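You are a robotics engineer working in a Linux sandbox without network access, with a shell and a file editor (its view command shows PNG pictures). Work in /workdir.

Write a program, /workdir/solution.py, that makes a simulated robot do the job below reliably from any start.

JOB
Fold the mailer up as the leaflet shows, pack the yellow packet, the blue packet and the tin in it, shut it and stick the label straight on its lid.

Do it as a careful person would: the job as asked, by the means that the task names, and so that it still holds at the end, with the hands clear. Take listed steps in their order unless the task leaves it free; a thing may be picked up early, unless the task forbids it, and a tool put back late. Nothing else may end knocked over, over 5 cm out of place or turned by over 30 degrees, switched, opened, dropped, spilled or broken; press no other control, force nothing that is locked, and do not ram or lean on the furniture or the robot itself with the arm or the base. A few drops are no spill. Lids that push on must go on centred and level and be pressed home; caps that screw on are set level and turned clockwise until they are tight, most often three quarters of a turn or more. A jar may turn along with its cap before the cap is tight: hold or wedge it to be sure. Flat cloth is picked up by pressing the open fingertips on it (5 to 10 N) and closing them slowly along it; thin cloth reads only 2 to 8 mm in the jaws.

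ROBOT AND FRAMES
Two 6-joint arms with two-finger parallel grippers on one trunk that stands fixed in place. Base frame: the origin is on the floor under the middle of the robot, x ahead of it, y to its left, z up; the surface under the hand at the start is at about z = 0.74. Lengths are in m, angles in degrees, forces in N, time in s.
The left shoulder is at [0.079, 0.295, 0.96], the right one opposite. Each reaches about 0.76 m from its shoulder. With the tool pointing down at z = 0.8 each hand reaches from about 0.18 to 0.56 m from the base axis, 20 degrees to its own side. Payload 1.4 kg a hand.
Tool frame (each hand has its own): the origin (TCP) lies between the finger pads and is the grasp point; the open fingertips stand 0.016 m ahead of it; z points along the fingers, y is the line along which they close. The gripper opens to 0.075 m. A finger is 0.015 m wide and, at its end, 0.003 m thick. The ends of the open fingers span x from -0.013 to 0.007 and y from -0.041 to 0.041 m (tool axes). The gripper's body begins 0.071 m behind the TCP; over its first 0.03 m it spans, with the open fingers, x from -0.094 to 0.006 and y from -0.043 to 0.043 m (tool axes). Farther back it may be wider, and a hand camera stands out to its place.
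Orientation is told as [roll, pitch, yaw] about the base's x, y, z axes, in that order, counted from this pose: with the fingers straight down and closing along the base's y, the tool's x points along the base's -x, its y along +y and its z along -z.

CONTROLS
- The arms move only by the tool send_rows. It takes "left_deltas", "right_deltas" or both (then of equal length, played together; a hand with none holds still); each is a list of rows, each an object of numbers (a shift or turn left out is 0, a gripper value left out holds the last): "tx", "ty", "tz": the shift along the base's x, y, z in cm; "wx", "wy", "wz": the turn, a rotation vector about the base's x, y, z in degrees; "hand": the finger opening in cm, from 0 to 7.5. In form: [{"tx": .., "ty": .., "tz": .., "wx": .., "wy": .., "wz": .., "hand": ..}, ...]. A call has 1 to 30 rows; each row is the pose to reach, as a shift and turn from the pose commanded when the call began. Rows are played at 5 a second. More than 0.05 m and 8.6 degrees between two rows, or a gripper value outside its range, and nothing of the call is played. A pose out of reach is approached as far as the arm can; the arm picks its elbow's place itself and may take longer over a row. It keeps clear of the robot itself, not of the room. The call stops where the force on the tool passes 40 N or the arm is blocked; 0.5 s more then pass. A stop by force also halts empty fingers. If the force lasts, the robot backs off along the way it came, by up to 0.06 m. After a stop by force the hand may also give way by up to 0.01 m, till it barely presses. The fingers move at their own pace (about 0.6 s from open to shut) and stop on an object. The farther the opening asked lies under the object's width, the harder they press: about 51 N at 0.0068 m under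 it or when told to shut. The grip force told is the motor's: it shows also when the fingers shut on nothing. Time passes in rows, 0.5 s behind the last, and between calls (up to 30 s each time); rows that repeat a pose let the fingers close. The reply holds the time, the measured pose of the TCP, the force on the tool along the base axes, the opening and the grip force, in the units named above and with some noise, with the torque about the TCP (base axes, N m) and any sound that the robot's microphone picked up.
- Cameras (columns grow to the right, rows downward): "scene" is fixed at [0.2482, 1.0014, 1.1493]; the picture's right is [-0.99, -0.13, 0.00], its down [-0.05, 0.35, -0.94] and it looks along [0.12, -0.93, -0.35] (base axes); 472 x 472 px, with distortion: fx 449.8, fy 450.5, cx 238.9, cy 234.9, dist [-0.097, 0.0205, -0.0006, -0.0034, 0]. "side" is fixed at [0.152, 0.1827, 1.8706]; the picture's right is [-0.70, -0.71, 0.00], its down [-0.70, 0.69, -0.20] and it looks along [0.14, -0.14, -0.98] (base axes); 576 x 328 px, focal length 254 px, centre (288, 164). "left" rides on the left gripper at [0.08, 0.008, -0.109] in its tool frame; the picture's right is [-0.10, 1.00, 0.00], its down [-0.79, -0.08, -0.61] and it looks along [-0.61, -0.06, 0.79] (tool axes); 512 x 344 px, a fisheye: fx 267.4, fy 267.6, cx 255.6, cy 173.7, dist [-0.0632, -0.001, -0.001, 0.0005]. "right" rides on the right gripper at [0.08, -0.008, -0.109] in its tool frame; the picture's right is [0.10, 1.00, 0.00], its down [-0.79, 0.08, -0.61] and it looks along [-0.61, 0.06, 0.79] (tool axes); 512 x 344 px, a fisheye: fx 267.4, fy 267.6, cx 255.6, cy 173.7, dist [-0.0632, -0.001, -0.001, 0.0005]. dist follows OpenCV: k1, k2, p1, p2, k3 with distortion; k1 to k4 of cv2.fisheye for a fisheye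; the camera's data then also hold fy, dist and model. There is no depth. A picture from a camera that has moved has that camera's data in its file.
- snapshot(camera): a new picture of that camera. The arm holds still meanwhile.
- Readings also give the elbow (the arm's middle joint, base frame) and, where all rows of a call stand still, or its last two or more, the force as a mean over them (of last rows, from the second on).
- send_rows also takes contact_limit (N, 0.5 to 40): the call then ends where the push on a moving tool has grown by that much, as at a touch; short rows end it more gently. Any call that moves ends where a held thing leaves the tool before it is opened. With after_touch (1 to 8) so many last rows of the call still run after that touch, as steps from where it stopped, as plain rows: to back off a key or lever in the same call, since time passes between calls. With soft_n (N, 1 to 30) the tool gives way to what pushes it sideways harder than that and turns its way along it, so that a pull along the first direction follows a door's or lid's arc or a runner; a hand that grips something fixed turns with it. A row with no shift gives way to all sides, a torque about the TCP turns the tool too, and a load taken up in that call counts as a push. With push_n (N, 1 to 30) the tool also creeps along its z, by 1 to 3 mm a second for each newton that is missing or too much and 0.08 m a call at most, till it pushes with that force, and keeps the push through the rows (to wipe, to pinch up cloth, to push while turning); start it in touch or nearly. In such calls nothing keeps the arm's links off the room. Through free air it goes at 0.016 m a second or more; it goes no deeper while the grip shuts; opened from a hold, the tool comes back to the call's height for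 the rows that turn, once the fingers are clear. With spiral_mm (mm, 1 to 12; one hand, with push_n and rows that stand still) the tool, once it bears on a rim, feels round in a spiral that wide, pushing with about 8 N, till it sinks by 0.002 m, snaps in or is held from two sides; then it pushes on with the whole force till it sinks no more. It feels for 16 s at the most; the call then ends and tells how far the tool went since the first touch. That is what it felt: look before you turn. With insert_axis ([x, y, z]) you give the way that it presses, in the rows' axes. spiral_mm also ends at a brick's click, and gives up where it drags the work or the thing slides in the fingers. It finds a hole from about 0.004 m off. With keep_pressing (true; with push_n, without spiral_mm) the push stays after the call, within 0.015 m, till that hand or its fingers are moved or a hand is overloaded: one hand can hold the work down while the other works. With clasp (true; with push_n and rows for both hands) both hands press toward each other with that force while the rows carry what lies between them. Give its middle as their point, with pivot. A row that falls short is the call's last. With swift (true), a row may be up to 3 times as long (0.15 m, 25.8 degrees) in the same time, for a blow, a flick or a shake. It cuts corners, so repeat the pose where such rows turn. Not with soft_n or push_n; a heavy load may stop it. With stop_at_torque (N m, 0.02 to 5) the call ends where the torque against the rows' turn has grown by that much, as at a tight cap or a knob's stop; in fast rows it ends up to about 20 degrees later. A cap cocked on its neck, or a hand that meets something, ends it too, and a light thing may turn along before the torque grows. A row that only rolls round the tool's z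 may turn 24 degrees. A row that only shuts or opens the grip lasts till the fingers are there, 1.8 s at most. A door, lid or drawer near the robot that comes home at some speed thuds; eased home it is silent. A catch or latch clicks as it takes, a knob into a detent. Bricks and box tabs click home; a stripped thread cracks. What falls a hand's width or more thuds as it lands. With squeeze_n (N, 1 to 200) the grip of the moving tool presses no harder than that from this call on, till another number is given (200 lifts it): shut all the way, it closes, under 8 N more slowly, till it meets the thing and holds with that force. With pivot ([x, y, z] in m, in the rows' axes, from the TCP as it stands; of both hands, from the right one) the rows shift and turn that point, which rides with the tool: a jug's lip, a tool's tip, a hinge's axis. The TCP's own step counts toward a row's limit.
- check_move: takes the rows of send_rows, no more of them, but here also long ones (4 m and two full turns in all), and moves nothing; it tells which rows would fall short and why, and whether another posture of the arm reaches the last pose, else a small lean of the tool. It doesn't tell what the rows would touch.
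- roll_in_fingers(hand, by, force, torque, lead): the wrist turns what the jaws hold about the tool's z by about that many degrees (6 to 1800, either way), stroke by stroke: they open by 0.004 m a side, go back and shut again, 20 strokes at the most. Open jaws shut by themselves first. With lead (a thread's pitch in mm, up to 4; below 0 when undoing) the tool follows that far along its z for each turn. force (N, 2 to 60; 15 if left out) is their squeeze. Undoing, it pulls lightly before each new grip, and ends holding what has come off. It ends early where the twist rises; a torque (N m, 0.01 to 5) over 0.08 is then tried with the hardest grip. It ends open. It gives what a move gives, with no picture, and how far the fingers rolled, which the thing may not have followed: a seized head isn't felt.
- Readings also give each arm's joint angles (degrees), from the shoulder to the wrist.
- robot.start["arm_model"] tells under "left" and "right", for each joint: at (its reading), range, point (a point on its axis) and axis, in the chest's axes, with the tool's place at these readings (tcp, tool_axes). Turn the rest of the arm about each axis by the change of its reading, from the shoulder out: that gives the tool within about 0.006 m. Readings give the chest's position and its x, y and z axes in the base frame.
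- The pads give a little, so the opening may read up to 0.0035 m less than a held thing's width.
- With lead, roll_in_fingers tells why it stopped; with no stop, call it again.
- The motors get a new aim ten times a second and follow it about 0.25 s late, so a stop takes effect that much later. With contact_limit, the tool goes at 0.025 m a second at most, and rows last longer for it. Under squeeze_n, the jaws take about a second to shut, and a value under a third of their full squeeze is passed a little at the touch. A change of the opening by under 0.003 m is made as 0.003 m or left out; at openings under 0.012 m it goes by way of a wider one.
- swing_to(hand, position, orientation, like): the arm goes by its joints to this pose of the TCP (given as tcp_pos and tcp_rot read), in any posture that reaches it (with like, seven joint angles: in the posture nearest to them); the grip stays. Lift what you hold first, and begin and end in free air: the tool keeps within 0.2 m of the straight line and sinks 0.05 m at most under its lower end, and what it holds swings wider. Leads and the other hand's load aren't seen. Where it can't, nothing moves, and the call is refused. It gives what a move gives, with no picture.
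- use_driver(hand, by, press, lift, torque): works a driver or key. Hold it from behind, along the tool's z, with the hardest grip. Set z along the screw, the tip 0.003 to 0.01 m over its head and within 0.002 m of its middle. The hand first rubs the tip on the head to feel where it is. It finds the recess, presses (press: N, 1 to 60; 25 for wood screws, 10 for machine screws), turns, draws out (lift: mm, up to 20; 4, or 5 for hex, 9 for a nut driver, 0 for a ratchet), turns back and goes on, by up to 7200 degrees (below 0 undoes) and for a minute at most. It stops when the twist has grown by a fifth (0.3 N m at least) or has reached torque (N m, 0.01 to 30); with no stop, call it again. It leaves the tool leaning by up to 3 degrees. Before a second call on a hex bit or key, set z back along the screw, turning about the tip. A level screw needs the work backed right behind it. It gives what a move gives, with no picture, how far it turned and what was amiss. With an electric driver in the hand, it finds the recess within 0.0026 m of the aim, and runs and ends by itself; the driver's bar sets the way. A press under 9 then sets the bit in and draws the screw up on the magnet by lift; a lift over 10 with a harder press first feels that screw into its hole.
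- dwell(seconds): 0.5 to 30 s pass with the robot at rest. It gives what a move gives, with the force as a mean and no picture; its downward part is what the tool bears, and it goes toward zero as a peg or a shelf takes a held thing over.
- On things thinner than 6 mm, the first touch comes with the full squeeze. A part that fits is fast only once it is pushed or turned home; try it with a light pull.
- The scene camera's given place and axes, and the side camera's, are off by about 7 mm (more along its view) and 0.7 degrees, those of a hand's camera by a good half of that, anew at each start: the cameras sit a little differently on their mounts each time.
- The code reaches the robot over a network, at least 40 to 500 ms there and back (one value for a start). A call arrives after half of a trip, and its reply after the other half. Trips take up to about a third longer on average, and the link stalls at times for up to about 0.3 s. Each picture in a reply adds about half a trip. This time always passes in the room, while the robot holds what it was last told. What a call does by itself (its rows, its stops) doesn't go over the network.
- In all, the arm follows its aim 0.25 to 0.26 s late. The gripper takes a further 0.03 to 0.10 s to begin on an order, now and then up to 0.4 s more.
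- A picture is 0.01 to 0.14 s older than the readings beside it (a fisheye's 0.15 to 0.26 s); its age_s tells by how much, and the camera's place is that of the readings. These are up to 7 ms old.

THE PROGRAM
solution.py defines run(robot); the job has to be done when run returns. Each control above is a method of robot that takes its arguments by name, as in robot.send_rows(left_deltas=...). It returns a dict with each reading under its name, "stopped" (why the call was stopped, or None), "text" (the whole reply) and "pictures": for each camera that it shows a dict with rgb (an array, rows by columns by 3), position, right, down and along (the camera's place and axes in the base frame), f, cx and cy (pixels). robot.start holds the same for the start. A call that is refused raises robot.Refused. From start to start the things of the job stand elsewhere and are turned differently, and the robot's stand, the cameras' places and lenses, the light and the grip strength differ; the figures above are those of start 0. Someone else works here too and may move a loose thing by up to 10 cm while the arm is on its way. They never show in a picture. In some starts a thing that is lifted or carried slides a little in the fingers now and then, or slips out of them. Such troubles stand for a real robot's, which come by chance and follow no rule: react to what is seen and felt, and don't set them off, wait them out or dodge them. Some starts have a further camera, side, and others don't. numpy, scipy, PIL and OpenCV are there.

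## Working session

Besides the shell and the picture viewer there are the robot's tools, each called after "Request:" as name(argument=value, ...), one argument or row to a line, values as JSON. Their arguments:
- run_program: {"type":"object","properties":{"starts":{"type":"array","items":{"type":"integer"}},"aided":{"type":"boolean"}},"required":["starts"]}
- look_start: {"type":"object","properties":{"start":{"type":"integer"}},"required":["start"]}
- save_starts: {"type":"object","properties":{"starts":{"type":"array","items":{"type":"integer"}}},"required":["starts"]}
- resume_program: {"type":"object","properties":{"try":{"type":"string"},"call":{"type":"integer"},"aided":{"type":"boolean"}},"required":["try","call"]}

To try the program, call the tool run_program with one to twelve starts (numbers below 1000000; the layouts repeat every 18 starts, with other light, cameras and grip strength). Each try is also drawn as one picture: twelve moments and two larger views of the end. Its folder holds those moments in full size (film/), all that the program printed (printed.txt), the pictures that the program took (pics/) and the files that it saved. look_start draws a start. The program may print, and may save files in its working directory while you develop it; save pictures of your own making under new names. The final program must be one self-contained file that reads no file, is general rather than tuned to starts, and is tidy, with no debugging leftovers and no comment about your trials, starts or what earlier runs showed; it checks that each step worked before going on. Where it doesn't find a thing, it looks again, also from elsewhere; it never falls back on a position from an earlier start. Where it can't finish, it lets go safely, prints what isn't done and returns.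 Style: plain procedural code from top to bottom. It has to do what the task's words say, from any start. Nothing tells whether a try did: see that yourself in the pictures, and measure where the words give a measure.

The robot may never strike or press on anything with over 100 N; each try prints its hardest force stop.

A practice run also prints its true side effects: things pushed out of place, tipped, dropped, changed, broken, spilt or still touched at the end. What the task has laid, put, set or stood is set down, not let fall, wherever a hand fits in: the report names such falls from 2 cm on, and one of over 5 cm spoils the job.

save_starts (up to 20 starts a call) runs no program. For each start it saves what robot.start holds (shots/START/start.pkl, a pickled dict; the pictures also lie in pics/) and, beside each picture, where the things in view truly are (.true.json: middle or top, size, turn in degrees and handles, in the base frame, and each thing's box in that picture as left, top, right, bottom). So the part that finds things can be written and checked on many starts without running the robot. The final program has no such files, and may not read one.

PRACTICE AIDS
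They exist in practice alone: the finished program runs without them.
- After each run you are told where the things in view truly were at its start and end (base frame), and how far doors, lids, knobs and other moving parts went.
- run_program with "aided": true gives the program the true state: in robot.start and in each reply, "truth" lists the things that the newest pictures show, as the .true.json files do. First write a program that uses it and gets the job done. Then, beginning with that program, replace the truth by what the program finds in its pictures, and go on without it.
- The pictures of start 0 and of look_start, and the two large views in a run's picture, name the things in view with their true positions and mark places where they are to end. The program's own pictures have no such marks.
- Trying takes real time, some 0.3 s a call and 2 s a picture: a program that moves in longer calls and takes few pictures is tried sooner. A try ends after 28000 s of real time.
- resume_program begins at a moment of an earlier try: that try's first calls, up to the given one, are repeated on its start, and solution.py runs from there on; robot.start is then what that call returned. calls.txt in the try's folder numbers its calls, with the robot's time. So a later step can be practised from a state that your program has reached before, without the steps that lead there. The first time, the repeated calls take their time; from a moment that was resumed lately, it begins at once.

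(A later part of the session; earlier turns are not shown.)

```bash
cd /workdir; for t in 037 041 049 050 052 053 055 056 057 058; do echo "== $t"; awk '/^CKPT=/{f=1;next} f' runs/${t}_start5/solution.py | grep -v '^$' | cut -c1-260; done
```

```text
== 037
def run(robot):
    restore(robot); robot=S['robot']; S['grip']['left']=0
    fold_back(); sync(); checkpoint('back')
    go('right',shifted(S['aim']['right'],UP*0.08),rest=0); travel('right',parked('right'),rest=0)
    go('left',[shifted(S['aim']['left'],pushing(-.15,0.03,0.05)),at((-170,60,170),lean(-20,38)),at((-110,-56,150),lean(0,38))],rest=0)
    hold_front('left')
    carry('left',[on_table(.405,.05,-20),on_table(.405,.05,-82),on_table(.405,.16,-82)]); sh('left','carried'); sync()
    checkpoint('held')
    fold_ears('right'); sync(); checkpoint('ears')
    fold_side('right'); checkpoint('pinch')
    go('right',S['aim']['right'],14); sh('right','14'); go('right',S['aim']['right'],30); draw_back('right',70); look('right'); sh('right','end'); checkpoint('side')
== 041
def run(robot):
    restore(robot); robot=S['robot']; sync()
    go('left',S['aim']['left'],45); draw_back('left',70); sh('left','free')
    go('left',at((-170,-20,210),lean(10,25,-40)),rest=0)
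    hold_lid('left'); sync(); checkpoint('lid')
    fold_side('right'); checkpoint('pinch'); look('scene')
    go('right',S['aim']['right'],8); sh('right','8'); go('right',S['aim']['right'],30);  sh('right','30'); checkpoint('side')
== 049
def run(robot):
    restore(robot); robot=S['robot']; sync(); sg=1; hand='right'
    def facing(tilt, back=0):
        return turn((1, 0, 0), back) @ lean(90 + 90 * sg, tilt, 90 * sg)
    def sh2(t):
        a=[ang('right '+n)[0] if ang('right '+n) else np.nan for n in('outer wall','wall top','inner wall')]; c=np.cumsum(a)
        ax=[np.round(np.degrees(np.arccos(abs(np.array(x['axis'])[2])/np.linalg.norm(x['axis']))),1) for x in S['truth'] if x['name']=='mailer right front ear']
        print(t,'t%.1f w%.1f'%(S['reply']['clock'],width(hand)),a,'X %.2f z %.2f'%(90.8+cosd(c)@[73.08,6.6,73.9],1.5+sind(c)@[73.08,6.6,73.9]),force(hand).round(),tip_place(hand).round(),ang('front wall'),ang('back wall'),ax)
    use_tip(hand)
    go(hand,at((87.5,17,30),facing(0,40)),24); sh2('open')
    T=at((87.5,17,26),facing(0,40))
    go(hand,T,step=.002); sh2('touch')
    use_tip(hand,(6,0,-66))
    for f in (8,15,20,24,27,30):
        ok=go(hand,(T,pushing(0,0,-f)),rest=3); sh2('press %d'%f)
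        if not ok: break
    go(hand,T); sh2('off')
    use_tip(hand)
    go(hand,at((87.5,17,35),facing(0,40)),30); sh2('open'); checkpoint('palm')
== 050
PLACE=(.403,.116,-83)
def run(robot):
    restore(robot); robot=S['robot']; sync()
    go('right',at((87.5,10,36),astride('right',0,35))); go('right',S['aim']['right'],0); sh('right','hold')
    go('left',S['aim']['left'],45); draw_back('left',70); sh('left','free')
    go('left',at((-190,0,210),lean(10,25,-40)),rest=0)
    sync()
    carry('right',[on_table(*PLACE)]); sh('right','carried'); sync(); checkpoint('swap')
    fold_ears('left'); sync(); checkpoint('ears')
    fold_side('left'); checkpoint('rolled')
    print('clicks',seat_tabs('left')); sh('left','seated'); checkpoint('seated')
== 052
PLACE=(.403,.116,-83)
def run(robot):
    restore(robot); robot=S['robot']; sync(); MUTE.extend(['right'])
    go('right',S['aim']['right'],30); go('right',at((87.5,-14,48),astride('right',0,20))); go('right',S['aim']['right'],0); sh('right','hold')
    go('right',(S['aim']['right'],-4*UP)); sync()
    fold_ear('left',-1); sync(); fold_ear('left',1); sync(); checkpoint('ears')
    if min(ang('left front ear')+ang('left back ear'))<80: return
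    fold_side('left'); checkpoint('rolled')
    go('right',S['aim']['right'],40); draw_back('right',60); go('right',shifted(S['aim']['right'],(0,-.08,0)));  sh('right','free'); sync()
    print('clicks',seat_tabs('left')); sh('left','seated'); checkpoint('seated')
== 053
def run(robot):
    restore(robot); robot=S['robot']; sync(); MUTE.extend(['right'])
    fold_side('left'); checkpoint('rolled')
    go('right',S['aim']['right'],40); draw_back('right',60); go('right',shifted(S['aim']['right'],(0,-.08,0)));  sh('right','free'); sync()
    print('clicks',seat_tabs('left')); sh('left','seated'); checkpoint('seated')
== 055
def run(robot):
    restore(robot); robot=S['robot']; sync(); MUTE.extend(['ear','outer','inner','wall top','t wall','k wall'])
    T=at((-87.5,5,45),astride('left',0,35)); go('left',T); go('left',T,0); go('left',(T,-4*UP))
    lean_lid(); guard()
    go('left',S['aim']['left'],40); draw_back('left',70)
    go('left',at((-190,-20,110),lean(0,20)),rest=0); guard(); checkpoint('lean')
    goods=[(.32,.433,40),(.563,.312,127),(.487,.504,121)]
    for i,g in enumerate(goods):
        pack_good(S['tcorr']@on_table(*g),i); guard()
    print([(t['centre'],t['yaw'],t['tilt']) for t in S['truth'] if t['name'] in('tin','packet')])
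    checkpoint('packed')
    hold_wing(); guard(); fold_tuck(); guard(); checkpoint('tuck'); fold_wing('right'); guard(); checkpoint('rwing')
    grasp=at((30,-55,51),lean(180,50)); use_tip('right')
    travel('right',shifted(grasp,UP*.05-grasp[:3,2]*.02),30,rest=0); go('right',grasp,step=.02); go('right',grasp,0); go('right',(grasp,-4*UP)); sh('right','front')
    go('left',S['aim']['left'],40); draw_back('left',105); guard()
    fold_wing('left'); checkpoint('lwing')
    go('right',grasp,30); go('right',[shifted(grasp,UP*.04-grasp[:3,2]*.03),shifted(grasp,UP*.05+FB(.13,0,0))],rest=0); guard()
    shut_lid(); look('scene')
== 056
def run(robot):
    restore(robot); robot=S['robot']; sync(); MUTE.extend(['ear','outer','inner','wall top','t wall','k wall'])
    hold_wing(); guard(); nod_lid(); sh('left','nod'); checkpoint('nod'); fold_tuck(); guard(); checkpoint('tuck')
    if ang('tuck flap') and ang('tuck flap')[0]<55: return
    fold_wing('right'); guard(); checkpoint('rwing')
    grasp=at((30,-55,51),lean(180,50)); use_tip('right')
    travel('right',shifted(grasp,UP*.05-grasp[:3,2]*.02+FB(0,-.008,0)),30,rest=0); go('right',grasp,step=.02); go('right',grasp,0); go('right',(grasp,-4*UP)); sh('right','front')
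    go('left',S['aim']['left'],40); draw_back('left',105); guard(); sh('left','free')
    fold_wing('left',14); checkpoint('lwing')
    go('right',grasp,30); go('right',[shifted(grasp,UP*.04-grasp[:3,2]*.03),shifted(grasp,UP*.05+FB(.13,0,0))],rest=0); guard()
    shut_lid(); look('scene')
== 057
def run(robot):
    restore(robot); robot=S['robot']; sync(); MUTE.extend(['ear','outer','inner','wall top','t wall','k wall'])
    fold_tuck(); guard(); checkpoint('tuck')
    if ang('tuck flap') and ang('tuck flap')[0]<55: return
    fold_wing('right'); guard(); checkpoint('rwing')
    grasp=at((30,-55,51),lean(180,50)); use_tip('right')
    travel('right',shifted(grasp,UP*.05-grasp[:3,2]*.02+FB(0,-.008,0)),30,rest=0); go('right',grasp,step=.02); go('right',grasp,0); go('right',(grasp,-4*UP)); sh('right','front')
    go('left',S['aim']['left'],40); draw_back('left',105); guard(); sh('left','free')
    fold_wing('left',14); checkpoint('lwing')
    go('right',grasp,30); go('right',[shifted(grasp,UP*.04-grasp[:3,2]*.03),shifted(grasp,UP*.05+FB(.13,0,0))],rest=0); guard()
    shut_lid(); look('scene')
== 058
def run(robot):
    restore(robot); robot=S['robot']; MUTE.extend(['ear','outer','inner','wall top','t wall','k wall'])
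    grasp=at((30,-55,51),lean(180,50))
    go('right',grasp,30); go('right',[shifted(grasp,UP*.04-grasp[:3,2]*.03),shifted(grasp,UP*.05+FB(.13,0,0))],rest=0); guard()
    shut_lid(); guard(); S['reply']=robot.dwell(seconds=5); sh('left','later'); checkpoint('shut'); look('scene'); look('right'); look('left')
```

```bash
cd /workdir && ls && wc -l src/*.py tools/*.py
```

```text
exp.py
lib0.py
lib1.py
pics
runs
shots
solution.py
src
start0
tmp
tools
  388 src/a_base.py
  208 src/b_blank.py
   43 src/c_model.py
  179 src/c_see.py
  294 src/c_table.py
  235 src/d_fold.py
   84 src/dbg.py
  141 src/e_lid.py
    8 tools/build.py
  116 tools/design.py
   30 tools/dry.py
   62 tools/fit0.py
   22 tools/fit1.py
   30 tools/geo.py
   25 tools/layouts.py
   16 tools/sheet.py
   44 tools/tracer.py
 1925 total
```

```bash
cd /workdir && cat src/a_base.py
```

```text
"""Fold a roll-end mailer, pack it, shut it and label it with two arms."""
import re
from itertools import permutations

import cv2
import numpy as np
from scipy.ndimage import map_coordinates
from scipy.optimize import least_squares
from scipy.spatial.transform import Rotation

HANDS = ("left", "right")
SIDE = {"left": -1, "right": 1}
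OTHER = {"left": "right", "right": "left"}
TABLE = 0.74
UP = np.array([0.0, 0.0, 1.0])
OPEN = 75
S = {}  # everything that the program knows about the robot and the scene


class Failed(Exception):
    """A step could not be done."""


# ---------------------------------------------------------------- geometry

def sind(a):
    return np.sin(np.radians(a))


def cosd(a):
    return np.cos(np.radians(a))


def wrap(a):
    return (a + 180) % 360 - 180


def unit(v):
    v = np.asarray(v, float)
    return v / np.linalg.norm(v)


def cross(a, b):
    return np.array([a[1] * b[2] - a[2] * b[1], a[2] * b[0] - a[0] * b[2], a[0] * b[1] - a[1] * b[0]])


def rot(v):
    return cv2.Rodrigues(np.asarray(v, float))[0]


def rotvec(R):
    return Rotation.from_matrix(R).as_rotvec()


def turn(axis, degrees):
    return rot(np.asarray(axis, float) * np.radians(degrees))


def pose(R=np.eye(3), p=(0, 0, 0)):
    T = np.eye(4)
    T[:3, :3], T[:3, 3] = R, p
    return T


def inv(T):
    return pose(T[:3, :3].T, -T[:3, :3].T @ T[:3, 3])


def apply(T, P):
    return np.asarray(P, float) @ T[:3, :3].T + T[:3, 3]


def nudge(x):
    return pose(rot(x[:3]), x[3:6])


def shifted(T, d):
    return pose(T[:3, :3], T[:3, 3] + d)


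def on_table(x, y, yaw):
    return pose(turn(UP, yaw), (x, y, TABLE))


def flat(T):
    return np.array([T[0, 3], T[1, 3], np.degrees(np.arctan2(T[1, 0], T[0, 0]))])


def axes(z, x):
    """The rotation whose third axis is z and whose first lies nearest to x."""
    z = unit(z)
    x = unit(np.asarray(x, float) - z * (np.asarray(x, float) @ z))
    return np.stack([x, cross(z, x), z], 1)


def lean(heading, tilt, roll=0):
    """A tool that points down, tilted toward the heading; unrolled, its camera is on the underside."""
    return turn(UP, heading) @ turn((0, 1, 0), -tilt) @ np.diag([-1.0, 1, -1]) @ turn(UP, roll)


def tool(point, R, tip=(0, 0, 16)):
    """The pose with rotation R that has a point of the tool at the given point (both in mm)."""
    return pose(R, (np.asarray(point, float) - R @ tip) / 1000)


def between(A, B, s):
    return pose(rot(rotvec(B[:3, :3] @ A[:3, :3].T) * s) @ A[:3, :3], A[:3, 3] + (B[:3, 3] - A[:3, 3]) * s)


def gap(A, B):
    """Distance (m) and angle (degrees) between two poses."""
    c = (np.trace(B[:3, :3] @ A[:3, :3].T) - 1) / 2
    return np.linalg.norm(B[:3, 3] - A[:3, 3]), np.degrees(np.arccos(np.clip(c, -1, 1)))


# ---------------------------------------------------------------- arm kinematics

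LIMITS = np.radians([[-148, 173], [-88, 118], [2, 175], [-88, 88], [2, 178], [-118, 118]])
UPPER, FORE, WRIST, BEND = 0.264, 0.2522, 0.074, np.radians(-13.76)
TCP = np.array([0.044, 0, 0.1663])


def shoulder(hand):
    return np.array([0.06, -0.3 * SIDE[hand], 0.96])


def chain(hand, q):
    """Shoulder, elbow, wrist and hand joint, the axis of the last but one joint, and the tool's pose."""
    sg = SIDE[hand]
    out = np.array([np.cos(q[0]), sg * np.sin(q[0]), 0])
    lean = np.array([q[1], q[1] + q[2] + BEND, q[1] + q[2] + q[3], q[1] + q[2] + q[3] - np.pi / 2])
    d = np.outer(np.sin(lean), out) + np.outer(np.cos(lean), UP)
    points = shoulder(hand) + np.cumsum([0.02 * out, UPPER * d[0], FORE * d[1], WRIST * d[2]], 0)
    R = rot(-sg * d[3] * (q[4] - np.pi / 2)) @ np.stack([-d[3], cross(UP, out), d[2]], 1) @ rot(UP * sg * q[5])
    return points, d[3], pose(R, points[3] + R @ TCP)


def fk(hand, q):
    return chain(hand, q)[2]


def jacobian(hand, q, point):
    """Rows: how each joint moves a point that rides with the tool (first three) and turns the tool."""
    points, swing, T = chain(hand, q)
    sg = SIDE[hand]
    level = np.array([-sg * np.sin(q[0]), np.cos(q[0]), 0])
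    spins = np.array([sg * UP, level, level, level, -sg * swing, sg * T[:3, 2]])
    return np.c_[np.cross(spins, point - np.vstack([shoulder(hand), points, points[3]])), spins]


def ik(hand, T):
    """Joint angles for a tool pose, and the degrees left to the nearest limit."""
    sg, R = SIDE[hand], T[:3, :3]
    w = T[:3, 3] - R @ TCP - shoulder(hand)
    heading = np.arctan2(w[1], w[0])
    out = np.array([np.cos(heading), np.sin(heading), 0])
    left = cross(UP, out)
    lean = np.arctan2(R[:, 2] @ out, R[2, 2]) % (2 * np.pi)
    u = np.sin(lean) * out + np.cos(lean) * UP
    a = np.sin(lean) * UP - np.cos(lean) * out
    swing = np.arctan2(R[:, 2] @ left, R[:, 2] @ u)
    roll = np.arctan2(R[:, 0] @ (np.cos(swing) * left - np.sin(swing) * u), -R[:, 0] @ a)
    w = w - WRIST * u - 0.02 * out
    c = (w @ w - UPPER ** 2 - FORE ** 2) / (2 * UPPER * FORE)
    knee = np.arccos(np.clip(c, -1, 1))
    first = np.arctan2(w @ out, w[2]) - np.arctan2(FORE * np.sin(knee), UPPER + FORE * np.cos(knee))
    q = np.array([sg * heading, first, knee - BEND, lean - first - knee + BEND, np.pi / 2 - sg * swing, sg * roll])
    stretch = knee - 0.3 if c < 1 else 0.7 - c
    return q, np.degrees(min((q - LIMITS[:, 0]).min(), (LIMITS[:, 1] - q).min(), stretch))


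BALLS = np.array([(-12, 0, -22, 22), (-20, 0, -72, 44), (-66, 0, -72, 44), (-44, 0, -140, 36), (30, 0, -117, 18), (82, 0, -116, 28)]) / 1000


def balls(hand, T):
    """Centres and radii of balls that cover the hand and its arm."""
    (base, elbow, wrist, joint), swing, _ = chain(hand, ik(hand, T)[0])
    arm = np.vstack([np.linspace(elbow, wrist, 5), joint, joint + 0.06 * swing])
    return np.vstack([apply(T, BALLS[:, :3]), arm]), np.r_[BALLS[:, 3], [0.04] * len(arm)]


def from_block(points, middle, half):
    return np.linalg.norm(np.maximum(abs(points - middle) - half, 0), axis=1)


def can_reach(hand, T, margin=8):
    """Whether the pose is within the joints' range and clear of the robot's stand, the table and the label feeder."""
    if spare(hand, T) < margin:
        return False
    centres, radii = balls(hand, T)
    stand = from_block(centres, (0, 0, 0.865), (0.145, 0.45, 0.03)) - 0.025
    feeder = from_block(apply(inv(S["feeder"]), centres), (0, 0.038, -0.04), (0.06, 0.059, 0.04)) - 0.002
    return min((stand - radii).min(), (feeder - radii).min(), (centres[:, 2] - TABLE - radii)[1:].min() - 0.008) > 0


def apart(left, right):
    (a, r), (b, s) = balls("left", left), balls("right", right)
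    return (np.linalg.norm(a[:, None] - b, axis=2) - r[:, None] - s).min()


def radial(hand, point):
    """Distance and heading of a point from the hand's shoulder."""
    x, y = np.asarray(point)[:2] - shoulder(hand)[:2]
    return np.hypot(x, y), np.degrees(np.arctan2(y, x))


# ---------------------------------------------------------------- moving

STIFFNESS = np.array([80.0, 80, 80, 10, 10, 10])  # N m per radian
LAG = np.radians([0.2, 0.33, 0.25, 0.25, 0.28, 0.18])  # by which friction keeps each joint behind its aim


def read_pose(hand):
    reply = S["reply"]
    R = Rotation.from_euler("xyz", reply[hand + "_tcp_rot"], degrees=True).as_matrix()
    return pose(R @ np.diag([-1.0, 1, -1]), reply[hand + "_tcp_pos"])


def true_pose(hand, T=None):
    """The tool's pose with the calibrated joint offsets taken into account."""
    return fk(hand, ik(hand, read_pose(hand) if T is None else T)[0] + S["offset"][hand])


def spare(hand, T):
    q, margin = ik(hand, T)
    q = q - S["offset"][hand]
    return min(margin + 3, np.degrees(min((q - LIMITS[:, 0]).min(), (LIMITS[:, 1] - q).min())))


def force(hand):
    return np.array(S["reply"].get(hand + "_mean force", S["reply"][hand + "_ft_force"]))


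def width(hand):
    return S["reply"][hand + "_grip_width"] * 1000


def start_up(robot):
    S.clear()
    S.update(robot=robot, reply=robot.start, white={}, clicks=0, angles={}, goods={}, feeder=np.eye(4))
    S["offset"] = {h: np.zeros(6) for h in HANDS}
    S["mount"] = {h: np.zeros(6) for h in HANDS}
    S["slack"] = {h: np.zeros(6) for h in HANDS}
    S["push"] = {h: np.zeros(3) for h in HANDS}
    S["tip"] = {h: np.array([0, 0, 0.016]) for h in HANDS}
    S["grip"] = {h: OPEN for h in HANDS}
    S["sent"] = {h: read_pose(h) for h in HANDS}
    S["aim"] = dict(S["sent"])
    for name, picture in robot.start["pictures"].items():
        S["white"][name] = white_point(picture["rgb"])


def send(commands, options):
    """Play commanded poses and finger openings as rows. False if the robot stopped or fell short."""
    calls = {}
    for hand, poses in commands.items():
        base, rows = S["sent"][hand], []
        for T, opening in poses:
            values = [*((T[:3, 3] - base[:3, 3]) * 100), *np.degrees(rotvec(T[:3, :3] @ base[:3, :3].T)), opening / 10]
            rows.append(dict(zip(("tx", "ty", "tz", "wx", "wy", "wz", "hand"), map(float, values))))
        calls[hand + "_deltas"] = rows
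    reply = S["reply"] = S["robot"].send_rows(**calls, **options)
    S["clicks"] += len(re.findall("click", "".join(re.findall("heard:.*", reply["text"]))))
    done = True
    for hand in HANDS:
        if hand in commands:
            S["sent"][hand] = commands[hand][-1][0]
        if reply["stopped"] or any(key.startswith(hand + " hand out of reach") for key in reply):
            print("#DBG stop", hand, reply["stopped"], [v for k, v in reply.items() if "out of reach" in k])
            S["sent"][hand], S["aim"][hand], S["push"][hand], done = read_pose(hand), true_pose(hand), np.zeros(3), False
    return done


def command(hand, T, push):
    """The pose to ask for so that the tool comes to T and presses there with the force `push`."""
    q = ik(hand, T)[0]
    bend = jacobian(hand, q, apply(T, S["tip"][hand]))[:, :3] @ push / STIFFNESS
    return fk(hand, q - S["offset"][hand] + LAG * S["slack"][hand] + bend)


def move(paths, grips=None, step=0.035, twist=7.0, rest=2, **options):
    """Lead the hands side by side through their waypoints: a true tool pose, or (pose, force to press with[, opening])."""
    S["grip"].update(grips or {})
    resting = {hand: [(S["aim"][hand], S["push"][hand])] for hand in HANDS}
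    rows = {hand: [(S["aim"][hand], S["push"][hand], S["grip"][hand])] for hand in paths}
    for i in range(max(map(len, paths.values()))):
        legs, count = {}, 1
        for hand, path in paths.items():
            end = path[min(i, len(path) - 1)]
            end = end if isinstance(end, tuple) else (end, np.zeros(3))
            A, f, v, B, g, w = legs[hand] = (*rows[hand][-1], *end, rows[hand][-1][2])[:6]
            d, a = gap(A, B)
            far, round_ = gap(command(hand, A, f), command(hand, B, g))
            count = max(count, int(np.ceil(max(d / step, a / twist, far / 0.04, round_ / 7.2, np.linalg.norm(g - f) / 3) - 1e-3)))
        for hand, (A, f, v, B, g, w) in legs.items():
            rows[hand] += [(between(A, B, s), f + (g - f) * s, v + (w - v) * s) for s in np.arange(1, count + 1) / count]
    commands = {}
    for hand, poses in rows.items():
        before, commands[hand] = ik(hand, poses[0][0])[0], []
        for T, push, opening in poses[1:]:
            q = ik(hand, T)[0]
            if spare(hand, T) < 0:  #DBG
                print("#DBG limit", hand, np.round(np.degrees(q)))
            S["slack"][hand] = np.clip(S["slack"][hand] + (q - before) / (0.5 * LAG), -1, 1)
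            commands[hand].append((command(hand, T, push), opening))
            before = q
        commands[hand] += commands[hand][-1:] * rest
        S["aim"][hand], S["push"][hand], S["grip"][hand] = poses[-1]
    for i in range(0, len(commands[hand]), 30):
        if not send({h: c[i:i + 30] for h, c in commands.items()}, options):
            slip = re.search(r"row (\d+).*left the tool", S["reply"]["stopped"] or "")
            if not slip:
                return False
            left = {h: poses[min(i + int(slip[1]), len(poses) - 1):] for h, poses in rows.items()}
            return move(resting | left, {h: left[h][0][2] for h in left}, step, twist, rest, **options)
    return True


def go(hand, path, grip=None, **options):
    path = path if isinstance(path, list) else [path]
    return move({hand: path}, None if grip is None else {hand: grip}, **options)


def joint_path(hand, A, B):
    """Poses on the way from A to B when all joints turn evenly."""
    a, b = ik(hand, A)[0], ik(hand, B)[0]
    count = int(np.degrees(abs(b - a).max()) / 5) + 1
    return [fk(hand, a + (b - a) * (i + 1) / count) for i in range(count)]


# ---------------------------------------------------------------- cameras

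def nominal_mount(hand):
    sg = SIDE[hand]
    return pose(axes((-0.609, 0.0597 * sg, 0.791), (0.0975 * sg, 0.9952, 0)), (0.08, -0.008 * sg, -0.1093))


def white_point(rgb):
    pixels = rgb[::3, ::3].reshape(-1, 3).astype(float) + 1
    tint = pixels / pixels.mean(1, keepdims=True)
    grey = (np.ptp(tint, axis=1) < 0.25) & (pixels.mean(1) > 70)
    return np.median(tint[grey], 0) if grey.sum() > 100 else np.ones(3)


def view_of(name, picture):
    """A picture with its colours balanced and its camera's best known pose."""
    view = dict(picture, name=name)
    view["pose"] = pose(axes(picture["along"], picture["right"]), picture["position"])
    if name in HANDS:
        view["joints"] = ik(name, view["pose"] @ inv(nominal_mount(name)))[0]
        view["pose"] = camera_pose(name, view["joints"], S["offset"][name], S["mount"][name])
    colour = cv2.GaussianBlur(picture["rgb"].astype(np.float32), (0, 0), 0.7) / S["white"][name].astype(np.float32)
    view["light"] = colour.mean(2)
    view["tint"] = colour / (view["light"][..., None] + 6)
    red, green, blue = view["tint"].transpose(2, 0, 1)
    view["pink"] = red - green - 2.5 * np.maximum(green - blue - 0.08, 0)
    return view


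def camera_pose(hand, q, offset, mount):
    return fk(hand, q + offset) @ nominal_mount(hand) @ nudge(mount)


def look(name):
    return view_of(name, S["robot"].snapshot(camera=name)["pictures"][name])


def project(view, P, T=None):
    """Pixels of base-frame points; T stands in for the camera's pose."""
    T = view["pose"] if T is None else T
    x, y, z = np.moveaxis((np.asarray(P) - T[:3, 3]) @ T[:3, :3], -1, 0)
    if view.get("model") == "fisheye":
        r = np.hypot(x, y) + 1e-12
        t = np.minimum(np.arctan2(r, z), 1.7)
        scale = t * np.polyval([*view["dist"][::-1], 1], t * t) / r
        u, v = x * scale, y * scale
    else:
        u, v = np.clip(x / np.maximum(z, 1e-6), -1.5, 1.5), np.clip(y / np.maximum(z, 1e-6), -1.5, 1.5)
        if "dist" in view:
            k1, k2, p1, p2, k3 = view["dist"]
            r2 = u * u + v * v
            scale = np.polyval([k3, k2, k1, 1], r2)
            u, v = u * scale + 2 * p1 * u * v + p2 * (r2 + 2 * u * u), v * scale + p1 * (r2 + 2 * v * v) + 2 * p2 * u * v
    return np.stack([view["f"] * u + view["cx"], view.get("fy", view["f"]) * v + view["cy"]], -1)


def sample(image, pixels, outside=0.0):
    return map_coordinates(image, [pixels[..., 1], pixels[..., 0]], order=1, cval=outside)
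```

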